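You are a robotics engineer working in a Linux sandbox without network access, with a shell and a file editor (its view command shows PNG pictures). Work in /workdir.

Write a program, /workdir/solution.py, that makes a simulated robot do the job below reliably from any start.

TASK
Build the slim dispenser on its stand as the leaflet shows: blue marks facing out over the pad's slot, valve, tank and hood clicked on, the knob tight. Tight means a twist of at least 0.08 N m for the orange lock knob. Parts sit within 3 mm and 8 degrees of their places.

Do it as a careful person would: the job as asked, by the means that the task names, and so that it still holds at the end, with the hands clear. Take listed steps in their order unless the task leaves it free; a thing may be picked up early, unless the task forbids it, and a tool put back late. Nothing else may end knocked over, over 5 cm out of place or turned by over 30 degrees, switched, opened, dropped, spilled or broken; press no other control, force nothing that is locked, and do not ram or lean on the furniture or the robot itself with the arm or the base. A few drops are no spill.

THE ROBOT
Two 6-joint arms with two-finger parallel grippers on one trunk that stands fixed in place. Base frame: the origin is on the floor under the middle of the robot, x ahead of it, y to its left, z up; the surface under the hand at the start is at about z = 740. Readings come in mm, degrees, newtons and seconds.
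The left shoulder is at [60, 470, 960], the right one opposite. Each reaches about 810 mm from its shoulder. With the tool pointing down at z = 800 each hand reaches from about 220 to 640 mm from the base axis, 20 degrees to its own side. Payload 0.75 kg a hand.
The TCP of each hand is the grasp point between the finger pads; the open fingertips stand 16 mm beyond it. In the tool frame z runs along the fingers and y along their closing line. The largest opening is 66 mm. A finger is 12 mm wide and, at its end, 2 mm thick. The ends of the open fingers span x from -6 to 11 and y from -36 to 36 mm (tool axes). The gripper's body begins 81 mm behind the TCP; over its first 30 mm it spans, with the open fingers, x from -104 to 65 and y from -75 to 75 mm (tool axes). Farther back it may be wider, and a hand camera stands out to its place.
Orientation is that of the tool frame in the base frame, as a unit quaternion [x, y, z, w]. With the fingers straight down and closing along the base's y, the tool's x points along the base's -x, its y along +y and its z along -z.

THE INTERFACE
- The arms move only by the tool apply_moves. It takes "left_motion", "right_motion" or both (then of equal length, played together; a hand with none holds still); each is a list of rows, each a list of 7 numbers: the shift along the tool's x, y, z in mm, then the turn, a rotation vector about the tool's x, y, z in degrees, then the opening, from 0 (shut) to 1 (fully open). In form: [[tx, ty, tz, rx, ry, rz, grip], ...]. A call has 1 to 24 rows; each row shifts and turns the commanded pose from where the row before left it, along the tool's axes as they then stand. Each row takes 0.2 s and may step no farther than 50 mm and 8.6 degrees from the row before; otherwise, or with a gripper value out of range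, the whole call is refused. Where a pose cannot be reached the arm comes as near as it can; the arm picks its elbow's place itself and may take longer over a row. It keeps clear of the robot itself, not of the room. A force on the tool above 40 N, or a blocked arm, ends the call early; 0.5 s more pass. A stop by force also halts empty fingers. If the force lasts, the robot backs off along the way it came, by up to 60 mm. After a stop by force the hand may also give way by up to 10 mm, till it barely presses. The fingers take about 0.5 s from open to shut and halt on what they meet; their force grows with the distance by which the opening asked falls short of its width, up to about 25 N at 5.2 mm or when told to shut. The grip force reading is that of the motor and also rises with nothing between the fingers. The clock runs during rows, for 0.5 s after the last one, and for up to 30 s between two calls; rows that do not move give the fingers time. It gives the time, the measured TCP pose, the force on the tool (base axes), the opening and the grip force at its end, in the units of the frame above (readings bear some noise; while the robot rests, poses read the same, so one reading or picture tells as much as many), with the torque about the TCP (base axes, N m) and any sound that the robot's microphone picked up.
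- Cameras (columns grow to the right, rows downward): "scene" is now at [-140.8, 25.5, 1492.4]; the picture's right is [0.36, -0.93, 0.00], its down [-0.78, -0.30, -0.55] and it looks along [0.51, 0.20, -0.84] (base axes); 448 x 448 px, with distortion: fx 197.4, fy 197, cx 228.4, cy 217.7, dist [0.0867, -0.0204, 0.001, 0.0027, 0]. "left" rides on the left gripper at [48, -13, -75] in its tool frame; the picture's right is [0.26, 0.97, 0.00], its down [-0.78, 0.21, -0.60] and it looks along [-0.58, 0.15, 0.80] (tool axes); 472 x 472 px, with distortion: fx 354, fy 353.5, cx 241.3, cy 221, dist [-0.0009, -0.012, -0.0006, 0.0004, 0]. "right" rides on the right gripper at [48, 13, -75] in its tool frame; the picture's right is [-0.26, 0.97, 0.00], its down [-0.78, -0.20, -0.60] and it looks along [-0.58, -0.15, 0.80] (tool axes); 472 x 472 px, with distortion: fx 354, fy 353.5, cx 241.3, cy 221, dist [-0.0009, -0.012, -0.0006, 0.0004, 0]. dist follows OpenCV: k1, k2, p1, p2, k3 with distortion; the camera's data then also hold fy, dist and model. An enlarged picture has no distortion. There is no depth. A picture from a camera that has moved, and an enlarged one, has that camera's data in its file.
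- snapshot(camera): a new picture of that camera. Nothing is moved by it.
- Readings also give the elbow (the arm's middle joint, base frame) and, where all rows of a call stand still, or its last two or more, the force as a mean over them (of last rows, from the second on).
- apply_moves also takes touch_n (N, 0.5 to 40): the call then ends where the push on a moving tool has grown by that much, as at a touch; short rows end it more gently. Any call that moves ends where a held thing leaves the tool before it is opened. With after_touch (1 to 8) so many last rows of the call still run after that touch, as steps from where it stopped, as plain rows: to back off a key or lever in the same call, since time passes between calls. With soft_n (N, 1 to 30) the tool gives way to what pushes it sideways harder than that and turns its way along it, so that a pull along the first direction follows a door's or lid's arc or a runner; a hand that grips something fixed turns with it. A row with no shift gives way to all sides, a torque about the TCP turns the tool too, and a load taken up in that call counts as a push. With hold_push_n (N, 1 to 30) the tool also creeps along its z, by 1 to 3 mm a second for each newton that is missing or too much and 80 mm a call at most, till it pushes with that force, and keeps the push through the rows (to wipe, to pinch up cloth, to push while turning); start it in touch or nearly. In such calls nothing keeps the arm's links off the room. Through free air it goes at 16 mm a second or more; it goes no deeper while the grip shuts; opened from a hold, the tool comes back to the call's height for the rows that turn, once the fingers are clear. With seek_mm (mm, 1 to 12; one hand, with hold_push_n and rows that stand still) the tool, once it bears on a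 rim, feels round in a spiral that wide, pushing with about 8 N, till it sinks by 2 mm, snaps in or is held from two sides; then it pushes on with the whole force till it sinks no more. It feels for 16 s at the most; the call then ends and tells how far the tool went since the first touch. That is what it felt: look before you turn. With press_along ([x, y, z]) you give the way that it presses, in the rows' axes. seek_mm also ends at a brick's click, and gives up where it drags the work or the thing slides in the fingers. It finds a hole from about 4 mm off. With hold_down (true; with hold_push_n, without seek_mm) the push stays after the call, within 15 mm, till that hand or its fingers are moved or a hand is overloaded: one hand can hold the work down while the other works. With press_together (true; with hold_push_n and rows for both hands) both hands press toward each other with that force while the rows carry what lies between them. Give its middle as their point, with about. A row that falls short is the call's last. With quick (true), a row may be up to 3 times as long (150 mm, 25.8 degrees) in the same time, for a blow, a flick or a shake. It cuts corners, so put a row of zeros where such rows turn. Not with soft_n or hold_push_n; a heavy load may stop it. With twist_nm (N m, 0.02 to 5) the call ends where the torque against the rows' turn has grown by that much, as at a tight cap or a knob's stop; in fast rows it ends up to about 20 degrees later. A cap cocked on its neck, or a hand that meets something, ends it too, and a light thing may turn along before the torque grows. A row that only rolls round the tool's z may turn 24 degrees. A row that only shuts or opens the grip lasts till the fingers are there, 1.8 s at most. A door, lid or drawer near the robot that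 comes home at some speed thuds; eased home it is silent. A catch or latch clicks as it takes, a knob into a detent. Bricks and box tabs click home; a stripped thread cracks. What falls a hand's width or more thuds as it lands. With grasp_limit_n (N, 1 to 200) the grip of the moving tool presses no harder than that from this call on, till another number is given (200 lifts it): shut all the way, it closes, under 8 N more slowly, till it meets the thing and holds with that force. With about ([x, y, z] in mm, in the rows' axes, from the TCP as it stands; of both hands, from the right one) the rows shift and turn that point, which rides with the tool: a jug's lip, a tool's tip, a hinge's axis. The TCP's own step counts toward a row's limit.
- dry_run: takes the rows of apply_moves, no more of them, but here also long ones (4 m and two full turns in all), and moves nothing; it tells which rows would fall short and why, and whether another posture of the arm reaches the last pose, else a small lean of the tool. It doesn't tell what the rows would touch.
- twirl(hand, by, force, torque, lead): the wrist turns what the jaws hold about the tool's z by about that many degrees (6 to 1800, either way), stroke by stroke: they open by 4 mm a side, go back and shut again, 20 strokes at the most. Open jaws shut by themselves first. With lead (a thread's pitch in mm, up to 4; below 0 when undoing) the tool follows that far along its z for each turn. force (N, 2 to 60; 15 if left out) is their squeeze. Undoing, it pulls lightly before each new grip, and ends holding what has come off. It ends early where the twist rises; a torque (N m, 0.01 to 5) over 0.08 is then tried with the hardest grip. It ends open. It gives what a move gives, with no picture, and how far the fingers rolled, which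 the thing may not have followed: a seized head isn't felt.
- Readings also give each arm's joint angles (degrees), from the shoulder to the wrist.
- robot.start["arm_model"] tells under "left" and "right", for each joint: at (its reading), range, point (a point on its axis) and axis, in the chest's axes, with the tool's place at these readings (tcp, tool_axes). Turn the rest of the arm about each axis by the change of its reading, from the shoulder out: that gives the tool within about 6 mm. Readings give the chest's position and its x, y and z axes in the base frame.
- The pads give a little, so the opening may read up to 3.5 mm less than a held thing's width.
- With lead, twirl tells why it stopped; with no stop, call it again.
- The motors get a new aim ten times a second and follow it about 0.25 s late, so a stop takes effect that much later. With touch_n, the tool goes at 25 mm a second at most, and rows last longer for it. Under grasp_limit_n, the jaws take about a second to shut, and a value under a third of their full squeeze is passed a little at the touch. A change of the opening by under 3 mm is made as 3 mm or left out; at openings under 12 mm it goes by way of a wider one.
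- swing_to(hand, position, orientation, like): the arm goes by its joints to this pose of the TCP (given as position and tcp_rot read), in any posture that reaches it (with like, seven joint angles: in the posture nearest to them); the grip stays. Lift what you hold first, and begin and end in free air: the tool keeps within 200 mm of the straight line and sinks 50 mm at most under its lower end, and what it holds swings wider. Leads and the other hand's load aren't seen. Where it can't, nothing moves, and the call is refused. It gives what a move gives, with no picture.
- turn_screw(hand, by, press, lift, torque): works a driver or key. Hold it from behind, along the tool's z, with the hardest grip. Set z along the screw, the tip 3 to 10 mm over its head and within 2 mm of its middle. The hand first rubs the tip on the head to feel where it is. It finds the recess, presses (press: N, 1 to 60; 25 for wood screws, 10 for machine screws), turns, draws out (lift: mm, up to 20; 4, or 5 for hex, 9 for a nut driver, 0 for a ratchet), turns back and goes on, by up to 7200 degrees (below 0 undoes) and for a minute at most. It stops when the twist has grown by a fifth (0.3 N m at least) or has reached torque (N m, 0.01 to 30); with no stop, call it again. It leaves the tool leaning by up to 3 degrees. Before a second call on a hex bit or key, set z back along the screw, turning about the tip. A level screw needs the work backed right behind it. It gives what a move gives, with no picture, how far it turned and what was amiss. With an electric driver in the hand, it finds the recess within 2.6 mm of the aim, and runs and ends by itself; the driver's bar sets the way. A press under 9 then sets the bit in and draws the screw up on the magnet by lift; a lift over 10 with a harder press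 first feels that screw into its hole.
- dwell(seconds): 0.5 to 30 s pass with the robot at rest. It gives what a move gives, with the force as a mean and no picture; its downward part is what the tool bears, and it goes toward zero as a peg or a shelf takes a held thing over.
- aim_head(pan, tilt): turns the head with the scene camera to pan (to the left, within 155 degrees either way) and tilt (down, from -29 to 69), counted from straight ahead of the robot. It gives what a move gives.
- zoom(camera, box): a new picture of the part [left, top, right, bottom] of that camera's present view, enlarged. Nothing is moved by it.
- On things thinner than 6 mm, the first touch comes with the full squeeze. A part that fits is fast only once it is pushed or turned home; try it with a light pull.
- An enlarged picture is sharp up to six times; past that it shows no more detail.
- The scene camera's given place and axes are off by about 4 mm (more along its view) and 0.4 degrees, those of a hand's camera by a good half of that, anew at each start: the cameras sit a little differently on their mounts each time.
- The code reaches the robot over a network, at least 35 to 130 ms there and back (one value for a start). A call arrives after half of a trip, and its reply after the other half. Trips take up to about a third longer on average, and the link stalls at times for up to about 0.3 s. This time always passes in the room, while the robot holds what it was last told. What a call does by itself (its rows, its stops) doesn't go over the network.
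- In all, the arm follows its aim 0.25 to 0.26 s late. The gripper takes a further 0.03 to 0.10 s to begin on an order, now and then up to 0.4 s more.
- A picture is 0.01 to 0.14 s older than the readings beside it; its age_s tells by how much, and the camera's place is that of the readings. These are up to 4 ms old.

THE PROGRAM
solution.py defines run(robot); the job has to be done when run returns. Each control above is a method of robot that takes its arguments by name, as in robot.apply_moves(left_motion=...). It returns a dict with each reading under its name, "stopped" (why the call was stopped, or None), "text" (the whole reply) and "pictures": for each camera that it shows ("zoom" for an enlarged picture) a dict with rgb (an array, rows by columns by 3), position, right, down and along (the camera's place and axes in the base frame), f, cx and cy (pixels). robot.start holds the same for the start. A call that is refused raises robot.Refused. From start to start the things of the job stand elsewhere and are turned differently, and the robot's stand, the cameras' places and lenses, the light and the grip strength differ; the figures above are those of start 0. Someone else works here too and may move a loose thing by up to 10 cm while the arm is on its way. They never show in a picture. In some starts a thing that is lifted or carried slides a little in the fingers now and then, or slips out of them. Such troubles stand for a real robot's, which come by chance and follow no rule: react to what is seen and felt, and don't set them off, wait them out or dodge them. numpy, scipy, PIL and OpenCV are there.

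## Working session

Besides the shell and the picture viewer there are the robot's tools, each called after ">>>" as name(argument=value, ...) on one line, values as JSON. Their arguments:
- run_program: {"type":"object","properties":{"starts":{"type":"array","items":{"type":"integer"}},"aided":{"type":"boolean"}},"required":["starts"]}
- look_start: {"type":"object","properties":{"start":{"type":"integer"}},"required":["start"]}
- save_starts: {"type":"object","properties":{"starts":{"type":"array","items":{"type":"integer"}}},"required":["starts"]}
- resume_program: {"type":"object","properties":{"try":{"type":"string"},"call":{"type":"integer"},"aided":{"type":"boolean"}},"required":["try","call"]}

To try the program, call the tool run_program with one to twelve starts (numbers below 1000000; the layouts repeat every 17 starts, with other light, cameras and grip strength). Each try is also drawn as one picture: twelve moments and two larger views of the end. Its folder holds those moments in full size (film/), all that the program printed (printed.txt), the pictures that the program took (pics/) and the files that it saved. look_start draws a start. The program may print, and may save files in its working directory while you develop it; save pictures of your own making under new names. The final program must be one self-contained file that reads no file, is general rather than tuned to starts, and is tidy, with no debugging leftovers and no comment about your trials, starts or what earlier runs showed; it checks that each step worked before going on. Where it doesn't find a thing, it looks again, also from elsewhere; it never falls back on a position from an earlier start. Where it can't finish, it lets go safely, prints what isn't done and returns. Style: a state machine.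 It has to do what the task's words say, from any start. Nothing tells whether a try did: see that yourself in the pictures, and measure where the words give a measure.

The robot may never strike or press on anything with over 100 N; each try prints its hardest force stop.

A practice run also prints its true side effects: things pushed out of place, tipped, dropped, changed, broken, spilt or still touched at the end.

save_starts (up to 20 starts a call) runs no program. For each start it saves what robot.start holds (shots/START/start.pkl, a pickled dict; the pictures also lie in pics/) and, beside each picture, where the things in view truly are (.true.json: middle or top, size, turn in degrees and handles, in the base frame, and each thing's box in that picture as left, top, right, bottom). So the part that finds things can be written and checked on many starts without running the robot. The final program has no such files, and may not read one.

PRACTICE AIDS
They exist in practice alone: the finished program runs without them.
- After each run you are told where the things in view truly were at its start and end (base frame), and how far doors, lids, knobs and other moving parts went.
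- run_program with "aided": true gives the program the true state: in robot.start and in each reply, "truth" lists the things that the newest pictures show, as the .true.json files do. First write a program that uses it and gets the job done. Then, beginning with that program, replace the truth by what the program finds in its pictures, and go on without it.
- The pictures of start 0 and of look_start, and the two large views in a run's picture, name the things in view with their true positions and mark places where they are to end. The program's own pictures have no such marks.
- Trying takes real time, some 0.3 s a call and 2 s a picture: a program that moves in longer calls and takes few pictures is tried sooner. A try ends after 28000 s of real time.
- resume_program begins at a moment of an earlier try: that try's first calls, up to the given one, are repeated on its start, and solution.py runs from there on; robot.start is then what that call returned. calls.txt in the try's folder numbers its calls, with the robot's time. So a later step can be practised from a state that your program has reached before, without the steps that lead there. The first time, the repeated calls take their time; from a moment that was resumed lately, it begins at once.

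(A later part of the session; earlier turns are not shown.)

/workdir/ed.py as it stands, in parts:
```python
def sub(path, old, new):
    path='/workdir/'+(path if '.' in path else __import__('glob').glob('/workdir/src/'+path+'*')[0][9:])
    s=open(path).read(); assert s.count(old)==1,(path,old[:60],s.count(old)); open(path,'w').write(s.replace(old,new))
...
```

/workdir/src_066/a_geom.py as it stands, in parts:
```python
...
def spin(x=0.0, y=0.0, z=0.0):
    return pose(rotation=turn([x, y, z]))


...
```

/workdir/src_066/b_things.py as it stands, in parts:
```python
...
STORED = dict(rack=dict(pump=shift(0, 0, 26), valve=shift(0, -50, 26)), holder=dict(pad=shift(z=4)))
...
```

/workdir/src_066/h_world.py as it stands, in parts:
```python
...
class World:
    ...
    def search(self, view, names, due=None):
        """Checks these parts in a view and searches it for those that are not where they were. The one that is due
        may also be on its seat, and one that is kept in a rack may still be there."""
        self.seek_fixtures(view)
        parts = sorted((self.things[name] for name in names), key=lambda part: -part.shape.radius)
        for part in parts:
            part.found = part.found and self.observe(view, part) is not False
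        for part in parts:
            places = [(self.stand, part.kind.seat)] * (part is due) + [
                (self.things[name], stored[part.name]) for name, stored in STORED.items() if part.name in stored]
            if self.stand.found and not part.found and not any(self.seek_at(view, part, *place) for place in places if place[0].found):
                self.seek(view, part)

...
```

View /workdir/runs/066_start100/v005.jpg

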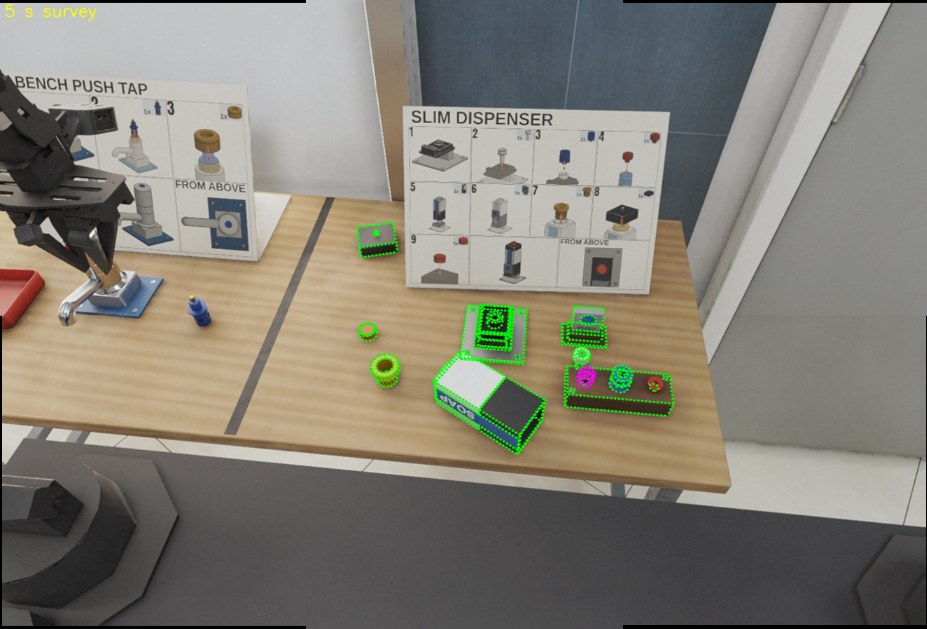

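```bash
cd /workdir && cat src/b_things.py; sed -n '/^def merit/,$p' src/c_vision.py
```

```text
# --------------------------------------------------------------------------- the things of the job

TABLE = 740.0


class Kind:
    """What a thing looks like and the room it takes. `turns` lists the turns about z that leave it the same
    (None: all of them) and `tilts` the ways it can come to lie: the first `usual` ones are the likeliest. `steady`
    lists the ways to put it down, each as the tilt at rest and then those from which it tips into that one.
    `seat` is its place in the stand's frame."""

    def __init__(self, skins, solids, turns=(0,), tilts=((0, 0),), usual=1, steady=(), main=None, seat=np.eye(4)):
        self.skins, self.shape, self.solids, self.turns, self.seat = skins, Shape(skins), solids, turns, seat
        self.usual, self.main = usual, main or skins[0][1]
        self.rests = [self.resting(tilt) for tilt in tilts]
        self.steady = [[self.resting(tilt) for tilt in way] for way in steady]
        self.surface = np.concatenate([solid.surface(8.0) for solid in solids])

    def resting(self, tilt):
        """Its pose over the point beneath its middle, when it lies on a level top with that tilt."""
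        T = spin(*tilt)
        return shift(*-apply(T, self.shape.middle)[:2], -apply(T, self.shape.points)[:, 2].min()) @ T


def dot(radius, z, paint, at=(0, 0)):
    return lathe([(radius, z + 0.05), (0, z + 0.05)], paint, at, 16)


def on_front(skin, x, z):
    """Moves a flat mark onto the face that looks along -x."""
    return moved(skin, shift(x - 0.05, 0, z) @ spin(y=-90))


STAND = Kind(
    [prism([(55, 50, 0), (55, 50, 3.8), (0, 0, 3.8)], 'steel', (5, 0)),
     prism([(10.3, 21.6, 3.8), (10.3, 21.6, 30)], 'steel', (22.5, 0)),
     block(40.4, 28, 30, 36, 'dark', (-7.6, 0)),
     prism([(29.7, 24.75, 36), (29.7, 24.75, 42), (27.7, 22.75, 45), (26.55, 21.6, 45), (26.55, 21.6, 36)], 'dark'),
     lathe([(12, 36), (12, 50), (7.5, 50), (6, 48.4), (6, 30)], 'dark'),
     prism([(6.5, 21.6, 36), (6.5, 21.6, 52), (5, 20.1, 52), (3.4, 19.4, 40.8), (3.4, 19.4, 36)], 'dark', (-41.6, 0))]
    + [dot(4, 3.8, 'steel', (5 + x, y)) for x in (-45, 45) for y in (-40, 40)],
    [Solid((55, 50), 0, 4, (5, 0)), Solid((11, 22), 4, 30, (22.5, 0)), Solid((40.5, 28), 30, 36, (-7.5, 0)),
     Solid((30, 25), 36, 45), Solid(12, 36, 50), Solid((6.5, 21.6), 36, 52, (-41.6, 0))], main='dark')

RACK = Kind(
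    [block(25, 75, 0, 34, 'brown'), dot(3.8, 34.3, 'steel', (18, -68)), dot(3.8, 34.3, 'steel', (-18, 68))]
    + [dot(6.2, 34, 'dark', (0, y)) for y in (-50, 0, 50)],
    [Solid((25, 75), 0, 34)], turns=(0, 180))

HOLDER = Kind(
    [block(20, 35, 0, 4, 'brown'), block(11.5, 27, 4, 20.6, 'brown')],
    [Solid((20, 35), 0, 4), Solid((11.5, 27), 0, 21)], turns=(0, 180))

PANEL = shift(-21.5, 0, 134.5) @ spin(y=-60)
LEAFLET = Kind(
    [moved(prism([(150, 210, 0), (0, 0, 0)], 'white'), PANEL)],
    [Solid((151, 210), -5, 0, placed=PANEL), Solid((97, 210), 0, 4)])

NOZZLE = Kind(
    [lathe([(0, 0), (2, 0), (5.15, 5.6), (5.15, 29), (12, 29), (12, 40), (7.4, 40), (5.9, 38.6), (5.9, 31.8), (0, 31.8)], 'white')],
    [Solid(5.2, 0, 29), Solid(12, 29, 40)], turns=None, tilts=((0, 0), (0, 73.7), (0, 180)),
    steady=[[(0, 73.7), (0, 105)], [(0, 180)]], seat=shift(z=22))

PUMP = Kind(
    [lathe([(0, 0), (3.6, 0), (5.15, 2), (5.15, 8), (14.1, 8), (14.1, 24), (13.5, 24), (13.5, 36), (7.4, 36), (5.9, 34.6),
            (5.9, 27.5), (0, 27.5)], 'blue')],
    [Solid(5.2, 0, 8), Solid(14, 8, 36)], turns=None, tilts=((0, 0), (0, 90), (0, 180)),
    steady=[[(0, 90), (0, 105)], [(0, 180)]], seat=shift(z=54))

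VALVE = Kind(
    [lathe([(0, 0), (3.6, 0), (5.15, 2), (5.15, 8), (11, 8), (11, 18), (10, 19), (0, 19)], 'red'), dot(3.9, 19, 'dark')],
    [Solid(5.2, 0, 8), Solid(11, 8, 19)], turns=None, tilts=((0, 0), (0, 47), (0, 90), (0, 180)),
    steady=[[(0, 47), (0, 100)], [(0, 180)]], seat=shift(z=82.3))

TANK = Kind(
    [prism([(33, 28, 66), (33, 28, 142), (29.5, 24.4, 142), (29.5, 24.4, 148), (0, 0, 148)], 'white'),
     prism([(0, 0, 63), (29.9, 24.9, 63), (29.9, 24.9, 0), (33, 28, 0), (33, 28, 66)], 'dark'),
     lathe([(21.1, 148), (21.1, 152.1), (17.9, 152.1), (16.5, 150.7), (16.5, 148.1)], 'white'),
     on_front(prism([(71, 15.5, 0), (0, 0, 0)], 'blue'), -33, 71)],
    [Solid((33, 28), 63, 142), Solid((29.5, 24.5), 142, 148), Solid(21, 148, 152)]
    + [Solid((1.5, 28), 0, 63, (x, 0)) for x in (-31.5, 31.5)] + [Solid((33, 1.5), 0, 63, (0, y)) for y in (-26.5, 26.5)],
    tilts=((90, 0), (-90, 0), (0, 0), (0, 90), (0, -90), (0, 180)), usual=2,
    steady=[[(90, 0)], [(-90, 0)], [(0, 0)]], seat=shift(z=36))

PAD = Kind(
    [pillow(6.9, 23, 17, 63, 3.1, 'grey'), block(2.8, 18.5, 0, 17, 'grey'), on_front(dot(12.1, 0, 'blue'), -6.9, 46.3)],
    [Solid((7, 23), 17, 63), Solid((3, 18.5), 0, 17)], tilts=((0, 90), (0, -90), (90, 0), (-90, 0), (0, 180)),
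    steady=[[(0, 90), (0, 10)], [(0, -90)]], seat=shift(-41.6, 0, 36))

STRAINER = Kind(
    [lathe([(0, 0), (13, 0), (15.1, 2), (15.1, 26.2), (20.3, 26.2), (20.3, 37), (12.9, 37), (12.9, 3), (0, 3)], 'yellow')],
    [Solid(15.1, 0, 26), Solid(20.4, 26, 37)], turns=None, tilts=((0, 0), (0, 78), (0, 180)),
    steady=[[(0, 0)], [(0, 78), (0, 100)], [(0, 180)]], seat=shift(z=160.6))

HOOD = Kind(
    [prism([(0, 0, 21), (30, 25, 21), (30, 25, 0), (32.95, 27.9, 0), (32.95, 27.9, 24), (0, 0, 24)], 'dark'),
     lathe([(3.05, 24), (3.05, 32.7), (2, 34), (0, 34)], 'steel', sides=16)],
    [Solid((33, 28), 0, 24), Solid(3, 24, 34)], turns=(0, 180), tilts=((0, 0), (159, 0), (0, 162), (90, 0), (0, 90)),
    steady=[[(0, 0)], [(0, 90)]], seat=shift(z=178))

KNOB = Kind(
    [lathe([(0, 11), (3.4, 11), (3.4, 1.7), (5.1, 0), (13.3, 0), (13.3, 12.4), (11.8, 14), (0, 14)], 'orange')],
    [Solid(13.3, 0, 14)], turns=None, tilts=((0, 0), (0, 90), (0, 180)),
    steady=[[(0, 0)], [(0, 90), (0, 100)], [(0, 180)]], seat=shift(z=203))

MARKS = dict(                           # points on the blue marks, which look along -x
    tank=np.array([(-33, y, z) for y in (-13, 13) for z in range(10, 140, 15)]),
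    pad=np.array([(-7, y, 46 + z) for y in (-6, 0, 6) for z in (-6, 0, 6)]))
WAISTS = dict(pump=22, valve=13.5, knob=7)      # the heights about which these look much the same end for end
PARTS = dict(nozzle=NOZZLE, pump=PUMP, valve=VALVE, tank=TANK, pad=PAD, strainer=STRAINER, hood=HOOD, knob=KNOB)
FIXTURES = dict(stand=STAND, rack=RACK, holder=HOLDER, leaflet=LEAFLET)
STORED = dict(rack=dict(pump=shift(0, 0, 26), valve=shift(0, -50, 26)), holder=dict(pad=shift(z=4)))

WORK_PLACE = np.array([(-230, -338), (325, 440)])       # the part of the bench round the stand, which is bolted to it
NEIGHBOUR = Kind(                       # the next work place along the bench, in the stand's frame
    [moved(LEAFLET.skins[0], shift(219, 650)), block(20, 20, 0, 66, 'blue', (-20, 480)), block(70, 60, 0, 135, 'steel', (10, 650))],
    [Solid((151, 230), -60, 5, placed=shift(219, 650) @ PANEL), Solid(22, 0, 66, (-20, 480)), Solid((110, 65), 0, 140, (-10, 650))])


def loaded(fixture):
    """A fixture together with the parts that it holds at first."""
    skins = [moved(skin, T) for name, T in STORED[fixture].items() for skin in PARTS[name].skins]
    return Kind(FIXTURES[fixture].skins + skins, FIXTURES[fixture].solids)

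# --------------------------------------------------------------------------- the gripper

WIDEST = 66.0
TIP = np.array([2.9, 0.0, 16.3])        # between the fingertips, in the tool's frame
BODY = [Solid((32, 75), -125, -81), Solid((52, 26), -160, -81, (-52, 0)), Solid((33, 28), -125, -70, (33, 0)),
        Solid((36, 40), -230, -125)]


def finger_ring(width, back):
    """Corners of one finger's cross-section, so many mm behind its tip."""
    inner, outer = width / 2 - 0.08 + 0.102 * min(back, 62), width / 2 + 1.7 + 0.441 * min(back, 55)
    low, high = -2.1 - 0.36 * min(back, 75), 7.9 + 0.197 * back if back <= 55 else 30
    return [(x, y, TIP[2] - back) for x, y in ((high, outer), (low, outer), (low, inner), (high, inner))]


@lru_cache(16)
def finger_shape(width):
    """Both fingers with their cut-outs; only the edges near the tips are fit for measuring."""
    rings = np.array([finger_ring(width, back) for back in (90, 64, 55, 42, 0, 0)])
    rings[-1] += 0.999 * (rings[-1].mean(0) - rings[-1])
    notch = np.array([(x, width / 2 - 0.13 + 0.102 * back, TIP[2] - back) for x, back in ((5.6, 37.7), (1.75, 17.7), (-5.4, 37.7))])
    notch = np.array([notch, notch + 0.999 * (notch.mean(0) - notch)])
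    shape = Shape([(skin, 'dark') for one in (rings, notch) for skin in (one, (one * (1, -1, 1))[:, ::-1])])
    shape.usable &= shape.ends[:, :, 2].max(1) > -10
    return shape


@lru_cache(16)
def gripper_points(width):
    """Points all over the gripper, with the room that each of them needs."""
    rings = np.array([finger_ring(width, back) for back in (0, 4, 9, 15, 22, 30, 38, 46, 55, 64, 76)])
    finger = np.r_[rings, (rings + np.roll(rings, 1, axis=1)) / 2].reshape(-1, 3)
    points = np.concatenate([finger, finger * (1, -1, 1)] + [solid.surface(18.0) for solid in BODY])
    return points, np.minimum(0.5 + 0.1 * (TIP[2] - points[:, 2]), 9.0)


def leaning(tip, azimuth, lean):
    """Tool pose with the fingertips at a point; it leans from straight down toward the azimuth, camera underneath."""
    return pose(tip, turn([0, 0, azimuth]) @ turn([0, -lean, 0]) @ np.diag([-1.0, 1.0, -1.0])) @ pose(-TIP)


def backed(T, mm):
    return T @ shift(z=-mm)


def raised(T, mm):
    return shift(z=mm) @ T
def merit(fit):
    return fit.score * min(1.0, 0.4 + fit.share_seen)


def propped(view, shape, T, blockers):
    """The best fit near a level pose, for a thing that lies with one end on something else."""
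    def grounded(T):
        sight = apply(T, shape.middle) - view.eye
        return pose(sight * (TABLE - apply(T, shape.points)[:, 2].min()) / sight[2]) @ T

    def refit(T, cover):
        return Fit(view, shape, grounded(T), cover, blockers=blockers, reaches=(12, 9, 6, 4, 2, 2))

    starts = [changed(shape, T, np.array([0, 0, 0, x, y, z])) for x, y, z in product((-7, 7), (-7, 7), (-10, 0, 10))]
    return refit(max((refit(start, spread(12.0, 8.0)) for start in starts), key=merit).pose, np.diag([2, 2, 0.5, 3, 3, 3]) ** 2)


def hunt(view, kind, rests, allowed, blockers):
    """Fits for a thing that lies somewhere on the table in one of the given ways, the best first."""
    shape, fits = kind.shape, []
    main = shape.paints == kind.main
    heart = np.average(shape.middles[main], axis=0, weights=shape.areas[main])
    size = np.median(np.ptp(shape.quads[main].reshape(-1, 3), axis=0))
    for rest in rests:
        span = 360 if abs(rest[2, 2]) < 0.99 else 360 // len(kind.turns) if kind.turns else 1
        turned = [spin(z=yaw) @ rest for yaw in range(0, span, 12)]
        for place in blobs(view, kind.main, size, TABLE + apply(rest, heart)[2], allowed, blockers, 14):
            fit = best_placed(view, shape, [pose(place - apply(T, heart)) @ T for T in turned], 10 + size / 2, blockers)
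            if fit and allowed(apply(fit.pose, shape.middle)):
                fits.append(fit)
                if merit(fit) > CLEAR:
                    break
    return sorted(fits, key=merit, reverse=True)
```

```bash
cd /workdir && cat > /tmp/e1.py <<'E'
from ed import *
sub('h', """(self.things[name], stored[part.name]) for name, stored in STORED.items() if part.name in stored]""",
"""(self.things[name], spin(z=yaw) @ stored[part.name]) for name, stored in STORED.items() if part.name in stored for yaw in (0, 180)]""")
sub('h', "may also be on its seat, and one that is kept in a rack may still be there.", "may also be on its seat, and one that is kept in a rack may still be there, either way round.")
E
cp /tmp/e1.py e1.py && python e1.py && rm e1.py; ./st.sh 066_start101 | cut -c1-900; ls runs/066_start101/ck | grep -v '^r' | tail -32 | head -12; cat src/i_plan.py
```

```text
runs/066_start101: A nozzle R 24 35 0.3;=> R 24.2 35 0.2;A pump R 28 35 0.4;=> R 28.1 35 0.4;A valve R 22 35 0.3;=> R 21.9 35 0.3;A tank R 59 35 3.4;SETBACK the tank is not where it was;RECOVER;A tank L 59 20 15.1 aside;v L 60.0 20 7.8 aside;A tank L 56 35 0.3;SETBACK the tank is not where it was;RECOVER;A tank L 56 35 0.9;=> L 56.9 34 0.2;A pad R 46 45 2.0;SETBACK the pad slipped;RECOVER;SETBACK no hand can take the pad;RECOVER;SETBACK no hand can take the pad;RECOVER;SETBACK no hand can take the pad;RECOVER;SETBACK no hand can take the pad;RECOVER;SETBACK no hand can take the pad;RECOVER;SETBACK no hand can take the pad;RECOVER;SETBACK no hand can take the pad;RECOVER;SETBACK no hand can take the pad;RECOVER;SETBACK no hand can take the pad;RECOVER;
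0336_approach_pad.pkl
0336_plan_pad.pkl
0352_carry_pad.pkl
0353_recover_pad.pkl
0354_survey_pad.pkl
0361_plan_pad.pkl
0361_recover_pad.pkl
0361_survey_pad.pkl
0367_plan_pad.pkl
0367_recover_pad.pkl
0367_survey_pad.pkl
0373_plan_pad.pkl


# --------------------------------------------------------------------------- choosing hands, grips and places

STANDOFF = 80.0                         # how far back from a grip the hand takes its first look
LIFT = 35.0
PLAYS = (18, 9)                         # by how much the jaws open wider than a part, as a rule and in a tight spot
LEANS = (15, 25, 35, 45, 55, 70, 90, 110, 125, 135, 145, 155)           # of the tool against a part's z
SPARE_LEANS = (50, 62, 80, 100, 118, 130)
REGRIP = 4.0                            # the price of putting a part down and taking it anew
HOLDS = dict(                           # the width between the fingers, and from where to where along the part's z
    nozzle=(24, 29, 40), pump=(28, 13, 36), valve=(22, 8, 19), tank=(56, 112, 142), pad=(46, 38, 61),
    strainer=(40.6, 26, 37), hood=(56, 4, 24), knob=(26.6, 0.5, 14))
PASSING = dict(                         # how far above its seat a part clears all that it goes into or over
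    nozzle=29, pump=8, valve=8, tank=66, pad=16, strainer=26, hood=20, knob=9)


class Grip:
    """The tool's pose in a part's frame. With leeway, the part may be let go that many mm over the table."""

    def __init__(self, T, width, cost=0.0, play=PLAYS[0], leeway=0):
        self.pose, self.width, self.cost, self.leeway, self.opening = T, width, cost, leeway, min(width + play, WIDEST)


@lru_cache
def grips(name):
    """The grips on a part, leaving out those that its symmetry repeats. The tank is as broad as the jaws open, so
    lying flat it is taken by the step under its neck or by the wall at its open end. Where the hood's sides are out
    of reach, its stud will do."""
    kind, (width, low, high) = PARTS[name], HOLDS[name]
    found = []
    for lean in (0, 180, *np.outer(LEANS + SPARE_LEANS * (kind is not TANK), (1, -1)).flat):
        sine, cosine = np.sin(np.radians(lean)), np.cos(np.radians(lean))
        z = (low + high) / 2 - max((high - low) / 2 - 1.3 - 5 * abs(sine), 0) * np.clip(2 * cosine, -1, 1)
        found.append(Grip(leaning((2 * sine, 0, z), 0, lean), width, float(abs(lean) in SPARE_LEANS)))
        if kind is TANK and abs(lean) <= 70:
            found.append(Grip(leaning((0, -8 * sine, 143 + 5 * abs(sine)), 90, lean), 59, 1.0))
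        if kind is TANK and abs(lean) >= 125:
            found += [Grip(leaning((x, 16 * sine, 14 * cosine ** 2 + 2), 90, lean), 3, 1.0) for x in (-31.5, 31.5)]
        if kind is HOOD and abs(lean) >= 110:
            found.append(Grip(leaning((2 * sine, 0, 11), 0, lean), width, 2.0))
        if kind is HOOD and lean in (25, 35, 45, 55):
            found += [Grip(spin(z=a) @ leaning((4 * sine, 0, 25.3 + 5 * sine), 0, lean), 6, 5.0) for a in range(0, 180, 20)]
    if kind is TANK:
        found += [Grip(leaning((0, -15 * np.sign(lean), 143 + 5 * np.sin(np.radians(abs(lean)))), 90, lean), 59, 2.0)
                  for lean in np.outer((45, 55, 70, 79), (1, -1)).flat]
    if kind.turns == (0,):
        found += [Grip(spin(z=180) @ grip.pose, grip.width, grip.cost) for grip in found]
    return [grip for grip in found if min(
        solid.distance(np.eye(4), apply(grip.pose, gripper_points(grip.opening)[0])).min() for solid in kind.solids) > 0.3]


def alike(kind, T, rolls=(0,)):
    """The poses that look the same as T, as far as they can be gripped."""
    turns = kind.turns or heading(-T[2]) + (np.arange(0, 360, 15) if abs(T[2, 2]) > 0.95 else np.add.outer((0, 180), rolls).ravel())
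    return np.array([T @ spin(z=a) for a in turns])


def rise(world, part):
    """How far a part is lifted before it may go sideways."""
    off_seat = part.middle - apply(world.stand.pose @ part.kind.seat, part.shape.middle)
    return max(LIFT, PASSING[part.name] + 20 - off_seat[2]) if np.hypot(off_seat[0], off_seat[1]) < 20 else LIFT


class Move:
    """A hand takes a part with a grip and brings it to a goal, which is its seat or a place on the table; or it
    shoves the part with its fingers shut, along a path that is given in the part's frame."""

    def __init__(self, cost, part, hand, grip, goal=None, seats=False, path=()):
        self.cost, self.part, self.hand, self.grip, self.goal, self.seats = cost, part, hand, grip, goal, seats
        self.start, self.path = part.pose, path


class Planner:
    """Finds the cheapest chain of moves that brings a part to its seat, by way of the table where need be.

    Place 0 is where the part is, place 1 its seat and the others lie on the table. Each place has a row for each of
    the poses that look alike there, and `prices` holds what it costs a hand to be at a row with a grip. The prices
    are varied after setbacks, so that another way gets its turn. With `shun`, the first move has to end on the table
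    and well away from that point; with `anywhere`, no more has to follow. With `starts`, the part is taken to be at
    whichever of those poses suits best."""

    def __init__(self, world, part, setbacks=0, without=(), shun=None, anywhere=False, starts=()):
        self.world, self.part, self.without, self.shun, self.anywhere = world, part, [part, *without], shun, anywhere
        self.ample, self.grips = 20 if starts else 8, grips(part.name)
        holder = next((hand for hand in world.hands if hand.held is part), None)
        if holder:
            facing = spin(z=0 if part.kind.turns else heading(part.local[1, :3]) - 90)
            self.grips = self.grips + [Grip(inv(part.local @ facing), holder.held_width + 1.5, leeway=3)]
        self.whims = np.random.default_rng(setbacks).random((2, 1, len(self.grips))) * min(0.7 * max(setbacks - 1, 0), 3)
        self.rows, self.places = np.zeros((0, 4, 4)), np.zeros(0, int)
        self.prices, self.checked, self.plays = np.zeros((2, 0, len(self.grips)), np.float32), set(), {}
        here = [[part.pose @ facing]] if holder else [alike(part.kind, T, (0, -12, 12, -24, 24)) for T in starts or [part.pose]]
        self.add(np.concatenate(here)[None], rise(world, part))
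        self.add(alike(part.kind, world.stand.pose @ part.kind.seat)[None], PASSING[part.name] + 20)
        if holder:
            self.prices[:, 0] = np.inf
            self.prices[world.hands.index(holder), 0, -1] = 0
            self.checked.add((world.hands.index(holder), 0, len(self.grips) - 1))

    def add(self, poses, lift, extra=0.0):
        """Adds places, each given as its rows, which may have extra prices."""
        rows, first = poses.reshape(-1, 4, 4), self.places[-1] + 1 if len(self.places) else 0
        prices = np.concatenate([self.awkwardness(some, lift) for some in np.array_split(rows, len(rows) // 500 + 1)], 1)
        prices += self.whims + np.broadcast_to(extra, poses.shape[:2]).reshape(-1, 1)
        self.places = np.r_[self.places, first + np.repeat(np.arange(len(poses)), poses.shape[1])]
        self.rows, self.prices = np.r_[self.rows, rows], np.concatenate([self.prices, prices], 1)

    def awkwardness(self, rows, lift):
        """The price of each hand at each of these rows with each grip, whatever else is on the table."""
        tools = rows[:, None] @ np.array([grip.pose for grip in self.grips])
        lean = np.degrees(np.arccos(np.clip(-tools[..., 2, 2], -1, 1))) * np.where(tools[..., 2, 0] < 0.01, 1, -1)
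        base = (np.minimum(abs(lean - 25), abs(lean + 25) + 20) / 40) ** 2 + [grip.cost for grip in self.grips]
        base += (tools[..., 2, 1] / 0.3) ** 2
        usable = (abs(lean) < 75) & (abs(tools[..., 2, 1]) < 0.45)
        usable &= tools[..., 2, :3] @ TIP + tools[..., 2, 3] - 5 * abs(tools[..., 2, 0]) + [grip.leeway for grip in self.grips] > TABLE
        usable[usable] = (tools[usable][:, 2, :3] @ BODY_SHAPE.points.T).min(-1) + tools[usable][:, 2, 3] > TABLE + 8
        prices, T = np.full((2, *base.shape), np.inf, np.float32), tools[usable]
        for i, hand in enumerate(self.world.hands):
            prices[i][usable] = base[usable] + hand.strain(T) + hand.strain(backed(T, STANDOFF)) / 2 + hand.strain(raised(T, lift)) / 2
        return prices

    def add_table(self):
        world, kind = self.world, self.part.kind
        spots = apply(world.stand.pose, list(product(range(-200, 161, 30), range(-300, 401, 35), [2])))
        spots = spots[np.minimum(world.inset(spots), world.spare(spots, self.without)) > 25]
        box = np.array(list(product(*np.linspace(kind.shape.low, kind.shape.high, 3).T)))
        for rests in kind.steady:
            span = 360 if abs(rests[0][2, 2]) < 0.99 else 360 // len(kind.turns) if kind.turns else 1
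            turned = np.array([np.concatenate([alike(kind, spin(z=yaw) @ T) for T in rests]) for yaw in range(0, span, 15)])
            outline = spots[:, None, None] + np.array([apply(T, box) * (1, 1, 0) for T in turned[:, 0]])
            room = np.minimum(world.inset(outline) + 10, world.spare(outline, self.without)).min(-1)
            poses = np.array([shift(x, y, TABLE) for x, y, _ in spots])[:, None, None] @ turned
            tipping = 2.0 * (np.arange(turned.shape[1]) * len(rests) >= turned.shape[1])
            brink = np.maximum(60 + 1.5 * apply(rests[0], box)[:, 2].max() - world.inset(spots), 0) / 100
            detour = np.linalg.norm(spots - self.part.middle, axis=1) + np.linalg.norm(spots - world.stand.middle, axis=1)
            price = (np.maximum(50 - room, 0) / 25) ** 2 + (brink ** 2 + detour / 400)[:, None]
            self.add(poses[room > 14], LIFT, price[room > 14, None] + tipping)

    def tightness(self, i, row, k):
        """The price of the room that a hand has at a row, coming and going with its fingers open."""
        hand, grip = self.world.hands[i], self.grips[k]
        T, idle = raised(self.rows[row] @ grip.pose, grip.leeway * (self.places[row] > 1)), self.world.other(hand).home
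        postures = [hand.posture(P) for P in [backed(T, back) for back in (0, 10, 30, 55, STANDOFF)] + [raised(T, LIFT)]]
        for surcharge, play in enumerate([12] if self.places[row] else PLAYS):
            opening = min(grip.width + play, WIDEST)
            spares = list(takewhile(lambda spare: spare >= 0, (
                -1 if q is None else self.world.clearance(hand, q, opening, self.without, other_at=idle) for q in postures)))
            if len(spares) == len(postures):
                self.plays[i, row, k] = play
                return surcharge + 2 * (max(self.ample - min(spares[1:]), 0) / 8) ** 2
        return np.inf

    def chain(self):
        """The cheapest chain at present prices: its cost, and the hand, row and grip at which each move starts and ends."""
        starts = np.searchsorted(self.places, np.arange(self.places[-1] + 1))
        value = np.full(len(starts), np.inf, np.float32)
        for _ in range(4):
            value[:2], value[2:] = (np.inf, 0), 0 if self.anywhere else value[2:]
            arriving = self.prices + value[self.places, None]
            leaving = self.prices + arriving.min(1, keepdims=True)
            value = REGRIP + np.minimum.reduceat(leaving.min((0, 2)), starts)
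        steps, place, cost = [], 0, None
        while place != 1 and len(steps) < (2 if self.anywhere else 8):
            ends = arriving
            if place == 0 and self.shun is not None:
                near = (self.places == 1) | (np.linalg.norm(self.rows[:, :2, 3] - self.shun[:2], axis=1) < 140)
                ends = np.where(near[:, None], np.inf, arriving)
            rows = np.nonzero(self.places == place)[0]
            total = self.prices[:, rows] + ends.min(1, keepdims=True)
            i, row, k = np.unravel_index(total.argmin(), total.shape)
            cost = total.min() if cost is None else cost
            if cost == np.inf:
                break
            steps += [(i, rows[row], k), (i, ends[i, :, k].argmin(), k)]
            place = self.places[steps[-1][1]]
        return cost, steps

    def check(self, steps):
        for step in set(steps) - self.checked:
            self.prices[step] += self.tightness(*step)
            self.checked.add(step)

    def solved(self):
        """The cheapest chain whose every step has had its room checked. Where the way out of the first place is
        blocked, the next cheapest ones are checked along with it."""
        first = self.prices[:, :np.sum(self.places == 0)]
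        for _ in range(400):
            cost, steps = self.chain()
            if self.checked.issuperset(steps):
                return cost, steps
            self.check(steps)
            if self.prices[steps[0]] == np.inf:
                ranked = zip(*np.unravel_index(np.argsort(first, None)[:np.isfinite(first).sum()], first.shape))
                self.check([step for step in ranked if step not in self.checked][:12])
        return np.inf, []

    def best(self):
        cost, steps = self.solved()
        if cost <= REGRIP + 2 or np.isinf(self.prices[:, self.places == 0]).all():
            return cost, steps
        self.add_table()
        return self.solved()

    def first_move(self):
        cost, steps = self.best()
        if not steps:
            return None
        (i, start, k), (_, end, _) = steps[:2]
        grip = self.grips[k]
        turned = inv(self.part.pose) @ self.rows[start]
        return Move(cost, self.part, self.world.hands[i], Grip(turned @ grip.pose, grip.width, play=self.plays.get(steps[0], 0)),
                    inv(self.world.stand.pose) @ self.rows[end] @ inv(turned), self.places[end] == 1)


def shoves(world, part):
    """The ways in which shut fingers can slide or swing a part over the table, each as the hand, the tool's poses
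    and the part's likely pose at the end. Pushed off its middle, it turns about a point on the other side of that."""
    half, level = (part.shape.high - part.shape.low) / 2, np.argsort(abs(part.pose[2, :3]))[:2]

    def free(swing):
        points = apply(swing @ part.pose, part.kind.surface)
        return world.spare(points, [part]).min() > -8 and world.inset(points).min() > -0.3 * part.shape.radius

    for (i, j), side, share in product((level, level[::-1]), (1, -1), (-0.7, 0.001, 0.7)):
        way, off = side * unit(part.pose[:3, i] * (1, 1, 0)), share * half[j] * unit(part.pose[:3, j] * (1, 1, 0))
        pivot = part.middle - off * np.mean(half[level] ** 2) / (off @ off)
        tip = part.middle + off - way * (half[i] + 7)
        rate = np.degrees(1 / np.cross(tip - pivot, way)[2])
        swings = list(takewhile(free, (turned_about(np.eye(4), pivot, turn(UP * rate * mm)) for mm in range(0, 130, 10))))
        for hand, lean in product(world.hands, (0, 20)):
            def roomy(T, without=(part,)):
                return hand.strain(T) < 3 and world.clearance(hand, hand.posture(T), 0, without, other_at=world.other(hand).home) > 1

            ahead = heading(tip - hand.chain.shoulder)
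            start = leaning(tip - 18 * way, ahead, lean)
            if roomy(start, ()) and roomy(backed(start, STANDOFF), ()):
                path = list(takewhile(roomy, (leaning(apply(M, tip), ahead, lean) for M in swings)))
                yield from ((hand, [start] + path[:n + 1], swings[n] @ part.pose) for n in range(3, len(path)))


def best_shove(world, part, setbacks):
    """The shove after which a part is easiest to bring to its seat."""
    options = list(shoves(world, part))
    planner = Planner(world, part, setbacks, starts=[end for _, _, end in options])
    cost, steps = planner.best()
    if not options or not steps:
        return None
    hand, path, _ = options[steps[0][1] * len(options) // np.sum(planner.places == 0)]
    return Move(cost, part, hand, Grip(inv(part.pose) @ path[0], 30), path=inv(part.pose) @ path)


def cheapest(options, surcharge):
    """The best of the pairs of price and option, once a costly surcharge is added to those that could still win."""
    best = np.inf, None
    for cost, option in sorted(options, key=lambda pair: pair[0]):
        if cost >= best[0] - 0.1:
            break
        best = min(best, (cost + surcharge(option), option), key=lambda pair: pair[0])
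    return best


def vantage(world, hand, points, across=np.zeros(3), without=(), leans=(30, 45, 58), distances=(170, 230, 300, 380)):
    """A pose from which the hand's camera sees the points, as far as can be at right angles to `across`."""
    centre, mount = points.mean(0), hand.camera.local
    sight = unit(mount[:3, 2] - 0.33 * mount[:3, 1])
    blockers = [(thing.shape, thing.pose) for thing in world.known(without)] + world.other(hand).blockers(False)
    options = []
    for azimuth in heading(centre - hand.chain.shoulder) + np.arange(-90, 91, 15):
        for lean in leans:
            for distance in distances:
                T = leaning((0, 0, 0), azimuth, lean)
                way = T[:3, :3] @ sight
                T[:3, 3] = centre - way * distance - T[:3, :3] @ mount[:3, 3]
                options.append((hand.strain(T) + distance / 200 + 2 * (way @ across) ** 2 + way[2] ** 2, T))

    def surcharge(T):
        if world.clearance(hand, hand.posture(T), WIDEST) < 20:
            return np.inf
        return 8 * blocked(apply(T, mount[:3, 3]), points, blockers).mean()

    return cheapest(options, surcharge)[1]


def widest_arc(world, part, point, opening):
    """The hand that can circle farthest round an upright with its fingertips at a point on it, and its poses on the
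    way, clockwise and relative to that point. The less the tool leans, the truer it runs."""
    options = []
    for hand, lean in product(world.hands, (0, 15, 25, 35, 45, 55)):
        def easy(T):
            T = pose(point) @ T
            return (hand.strain(T) < 2.5 and hand.posture(backed(T, 45)) is not None
                    and world.clearance(hand, hand.posture(raised(T, 10)), opening, [part], other_at=world.other(hand).home) > 2)

        poses = [leaning((0, 0, 0), heading(point - hand.chain.shoulder) + aside, lean) for aside in range(90, -91, -5)]
        arcs = [list(arc) for good, arc in groupby(poses, easy) if good]
        options += [(5 * len(arc) - 1.5 * lean, hand, arc) for arc in arcs]
    if not options:
        raise Setback('no hand can get at the top of the %s' % part.name)
    return max(options, key=lambda option: option[0])[1:]
```

```bash
cd /workdir && awk '/^APPROACH pad/,0' runs/066_start101/log.txt | head -70 | cut -c1-190; cat t59.py; cat t47.py | head -50
```

```text
APPROACH pad right 46 45 2.0 seat cpu103 #336
  t390 r1 at[ 289.1 -474.5 1050.9] lag[-0.7 -0.9  2.6 -1.  -0.1 -0.5] F[ 1.7 -0.5  1.4] w66.1    
  t395 r20 at[ 424.  -100.1  861.7] lag[-0.2  5.3 -1.7  0.4 -0.2 -0. ] F[-0.8 -1.8  0.4] w66.1    
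      128 True pad s=0.86 p=1.00 v=0.75 d=[-0.2 -0.1  0.1 -0.1  0.2  0.5]  at[ 486.9 -103.6  775.6]
      128 True holder s=0.90 p=1.00 v=0.18 d=[ 0.1  0.  -0.   0.2  0.1  0.5] 
      128 None rack 
GRASP cpu103 #339
  t397 r5 at[ 455.9 -102.5  825. ] lag[ 3.4 -1.9 -1.   0.1 -0.1 -0.5] F[-1.5 -2.1  2.3] w66.1    
      129 True pad s=0.86 p=1.00 v=0.80 d=[-0.1 -0.3 -0.1 -0.1  0.2  0. ]  at[ 486.8 -103.6  775.6]
  t399 r6 at[ 468.7 -106.8  810.4] lag[ 5.3 -1.2 -0.2  0.3 -0.3 -0.6] F[-1.8 -2.3  1.5] w66.1    
      130 True pad s=0.86 p=1.00 v=0.80 d=[-0.5  0.3  0.3 -0.   0.2  0.1]  at[ 486.9 -103.5  775.7]
  t400 r3 at[ 479.2 -106.   802. ] lag[ 4.2 -1.   1.2 -0.  -0.3 -0.1] F[-1.3 -2.1  1.4] w66.1    
      131 True pad s=0.85 p=1.00 v=0.80 d=[-0.2 -0.1  0.1  0.1  0.1  0. ]  at[ 486.8 -103.5  775.7]
  t401 r1 at[ 480.4 -105.3  802.2] lag[ 3.9 -1.6  0.3 -0.  -0.1 -0.4] F[-3.3 -2.2  0.8] w66.1    
  t402 r1 at[ 481.2 -106.6  801.8] lag[ 3.5 -0.4  5.1  0.3 -0.5 -0.4] F[-1.5 -2.5 -0.2] w66.1    
  t403 r1 at[ 481.2 -107.3  802.2] lag[-1.9  3.6  1.8  0.5 -0.3 -0.2] F[-1.4 -0.7  0.2] w66.1    
  t404 r1 at[ 481.4 -106.8  802.6] lag[-2.1  3.1  1.4 -0.  -0.3  0.1] F[ 0.  -1.3  0.8] w44.8  {'grasp_limit_n': 200}  
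      132 True pad s=0.80 p=0.99 v=0.80 d=[-0.1 -1.  -0.   0.2  0.3  0.1]  at[ 486.7 -104.4  775.7] inhand[ 1.9 -0.1 -0. ] [-0.4  0.7 -0.7]
LIFT cpu104 #350
  t406 r5 at[ 480.9 -108.   834.2] lag[ 1.9  4.6 14.4  1.1 -1.   0.3] F[ 0.8  0.1 -2.5] w44.8    
      133 True pad s=0.70 p=1.00 v=0.92 d=[-0.   0.1  0.   0.1 -0.2  0.2]  at[ 486.3 -105.6  807.4] inhand[ 2.  -0.  -0.1] [-0.6  0.6 -0.8]
CARRY cpu104 #352
  t410 r20 at[398.9   2.5 999.7] lag[  30.    34.  -122.4    0.9   -0.1   -0.2] F[ 0.2  0.4 -0.7] w0.0   stopped in row 14 (right hand): the held thing left the tool; the commanded pose is n
SETBACK the pad slipped
RECOVER cpu105 #353
SURVEY cpu105 #354
  t417 r21 at[ 291.3 -472.2 1047.4] lag[-3.2 -0.6  2.9 -1.4  0.2 -0. ] F[ 1.2 -0.4  1.4] w0.0    
      134 True tank s=0.74 p=0.90 v=0.96 d=[-0.2 -0.   0.3  0.  -0.1 -0. ]  seat[ 0.2 -0.   0.1] [ 0.1 -0.1 -0. ]
      134 None valve  seat[0.4 0.3 0.3] [0.  0.1 0. ]
      134 None pump  seat[ 0.6  0.1 -0.2] [-0.4 -0.2 -0. ]
      134 None nozzle  seat[-0.5 -0.5 -0.4] [-0.  -0.2 -0. ]
      134 True hood s=0.85 p=1.00 v=1.00 d=[ 0.2  0.1 -0.2 -0.2  0.2 -0. ]  at[590.5 340.1 756.8]
      134 True strainer s=0.87 p=0.66 v=1.00 d=[ 0.1  0.1 -0.1  0.   0.1 -0.1]  at[387.5 271.9 758.4]
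      134 True knob s=0.77 p=1.00 v=1.00 d=[-0.   0.   0.   0.  -0.   0.4]  at[450.5 134.6 747. ]
      seek pad True (0.83, array([399.9, -18.9, 763. ]), array([-0.4, -0.9, -0. ]))
PLAN cpu115 #361
SETBACK no hand can take the pad
RECOVER cpu115 #361
SURVEY cpu115 #361
      135 True tank s=0.74 p=0.90 v=0.96 d=[-0.2 -0.   0.3  0.  -0.1 -0. ]  seat[ 0.3 -0.   0.2] [ 0.1 -0.1 -0. ]
      135 None valve  seat[0.4 0.3 0.3] [0.  0.1 0. ]
      135 None pump  seat[ 0.6  0.1 -0.2] [-0.4 -0.2 -0. ]
      135 None nozzle  seat[-0.5 -0.5 -0.4] [-0.  -0.2 -0. ]
      135 True hood s=0.85 p=1.00 v=1.00 d=[ 0.2  0.1 -0.2 -0.2  0.2 -0.1]  at[590.6 340.1 756.8]
      135 True strainer s=0.87 p=0.66 v=1.00 d=[ 0.1  0.1 -0.1  0.   0.1 -0. ]  at[387.5 272.  758.4]
      135 True knob s=0.77 p=1.00 v=1.00 d=[-0.   0.   0.  -0.  -0.   0.5]  at[450.6 134.7 747. ]
      seek pad True (0.82, array([399.8, -19. , 763. ]), array([-0.4, -0.9, -0. ]))
PLAN cpu125 #367
SETBACK no hand can take the pad
RECOVER cpu126 #367
SURVEY cpu126 #367
      136 True tank s=0.74 p=0.90 v=0.96 d=[-0.1 -0.   0.3  0.  -0.1 -0. ]  seat[ 0.3 -0.   0.2] [ 0.1 -0.2 -0. ]
      136 None valve  seat[0.4 0.3 0.3] [0.  0.1 0. ]
      136 None pump  seat[ 0.6  0.1 -0.2] [-0.4 -0.2 -0. ]
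      136 None nozzle  seat[-0.5 -0.5 -0.4] [-0.  -0.2 -0. ]
      136 True hood s=0.84 p=1.00 v=1.00 d=[ 0.2  0.1 -0.2 -0.2  0.2 -0. ]  at[590.7 340.2 756.8]
      136 True strainer s=0.87 p=0.66 v=1.00 d=[ 0.1  0.1 -0.1  0.   0.1  0. ]  at[387.6 272.  758.4]
      136 True knob s=0.78 p=1.00 v=1.00 d=[-0.   0.   0.  -0.  -0.   0.4]  at[450.6 134.7 747. ]
      seek pad True (0.82, array([399.9, -18.9, 763. ]), array([-0.4, -0.9, -0. ]))
PLAN cpu136 #373
SETBACK no hand can take the pad
RECOVER cpu136 #373
SURVEY cpu136 #373
      137 True tank s=0.74 p=0.90 v=0.96 d=[-0.1 -0.   0.2  0.  -0.1  0. ]  seat[0.3 0.  0.2] [ 0.1 -0.2 -0. ]
      137 None valve  seat[0.4 0.2 0.3] [0.  0.1 0. ]
      137 None pump  seat[ 0.6  0.1 -0.2] [-0.4 -0.2 -0. ]
      137 None nozzle  seat[-0.5 -0.5 -0.4] [-0.  -0.2 -0. ]
      137 True hood s=0.85 p=1.00 v=1.00 d=[ 0.2  0.1 -0.2 -0.2  0.2 -0. ]  at[590.8 340.2 756.8]
      137 True strainer s=0.87 p=0.66 v=1.00 d=[ 0.1  0.1 -0.1  0.   0.1  0.1]  at[387.7 272.1 758.4]
      137 True knob s=0.77 p=1.00 v=1.00 d=[-0.  -0.   0.   0.  -0.   0.3]  at[450.7 134.7 747. ]
import sys
args=sys.argv[1:]; sys.argv=sys.argv[:1]
exec(open('t6.py').read().split("if __name__")[0])
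only=args[0].split(',')
def settle(p,T):
    # the rest that the part falls into
    for way in p.kind.steady:
        for R in way:
            if abs(R[2,2]-T[2,2])<0.02 and (not p.kind.turns or abs(R[2,0]-T[2,0])<0.02 or len(p.kind.turns)>1):
                if R is way[0]: return T
                up=way[0][2,2]; z=T[:3,2]; ax=unit(np.cross(UP,z)); a=np.degrees(np.arccos(up)-np.arccos(z[2]))
                T=turned_about(T,apply(T,p.shape.middle),turn(ax*a))
                return raised(T,740-apply(T,p.shape.points)[:,2].min())
    return T
def play(w,p,rng):
    res=''
    for n in range(6):
        m=Planner(w,p).first_move()
        if m is None:
            return res+('S' if best_shove(w,p,0) else 'X')
        tool=p.pose@m.grip.pose
        P=changed(p.shape,raised(p.pose,-rng.choice([0,0,0,3,6])),rng.normal(size=6)*(.5,.5,.5,1,1,1))
        p.parent,p.local=Fixed(tool),inv(tool)@P; m.hand.held,m.hand.held_width=p,m.grip.width-1.3
        m2=Planner(w,p).first_move(); 
        if m2 is None: m2=Planner(w,p,shun=w.stand.middle,anywhere=True).first_move(); res+='a'
        m.hand.held=None; p.parent=None
        if m2 is None: return res+'!'
        if m2.seats: return res+'.'
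        res+='-'; p.put(settle(p,w.stand.pose@m2.goal),spread(1,1))
    return res+'LOOP'
for s in map(int,args[1:]):
    w=fake(s); t=time.time(); out=[]; rng=np.random.default_rng(s)
    for k in PARTS:
        p=w.things[k]; T0=p.pose
        if k in only:
            res=''
            for rest in p.kind.rests:
                for _ in range(100):
                    a=rng.random(); at=a*T0[:3,3]+(1-a)*w.stand.pose[:3,3]+rng.normal(size=3)*45
                    T=shift(at[0],at[1],740)@spin(z=rng.random()*360)@rest
                    pts=apply(T,p.kind.surface)
                    if w.spare(pts,[p]).min()<3 or w.inset(pts).min()<0 or at[0]<240: continue
                    p.put(T,spread(1,1)); res+=play(w,p,rng)+' '; break
            out.append(k[:4]+' '+res)
        p.put(w.stand.pose@p.kind.seat,spread(1,1))
    print(s,f'{time.time()-t:.0f}s',*out,sep='| ',flush=True)
import sys
args=sys.argv[1:]; sys.argv=sys.argv[:1]
exec(open('t6.py').read().split("if __name__")[0])
only=args[0].split(',')
for s in map(int,args[1:]):
    w=fake(s); t=time.time(); out=[]; rng=np.random.default_rng(s)
    for k in PARTS:
        p=w.things[k]; T0=p.pose
        if k in only:
            res=''
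            for rest in p.kind.rests:
                n=0
                for _ in range(100):
                    a=rng.random(); at=a*T0[:3,3]+(1-a)*w.stand.pose[:3,3]+rng.normal(size=3)*45
                    T=shift(at[0],at[1],740)@spin(z=rng.random()*360)@rest
                    pts=apply(T,p.kind.surface)
                    if w.spare(pts,[p]).min()<3 or w.inset(pts).min()<0 or at[0]<240: continue
                    p.put(T,spread(1,1))
                    pl=Planner(w,p); c,st=pl.best()
                    if not st:
                        m=best_shove(w,p,0); res+='S' if m else 'X'
                    else: res+=str(len(st)//2)
                    n+=1
                    if n==2: break
                res+=' '
            out.append(k[:4]+' '+res)
        p.put(w.stand.pose@p.kind.seat,spread(1,1))
    print(s,f'{time.time()-t:.0f}s',*out,sep='| ',flush=True)
```

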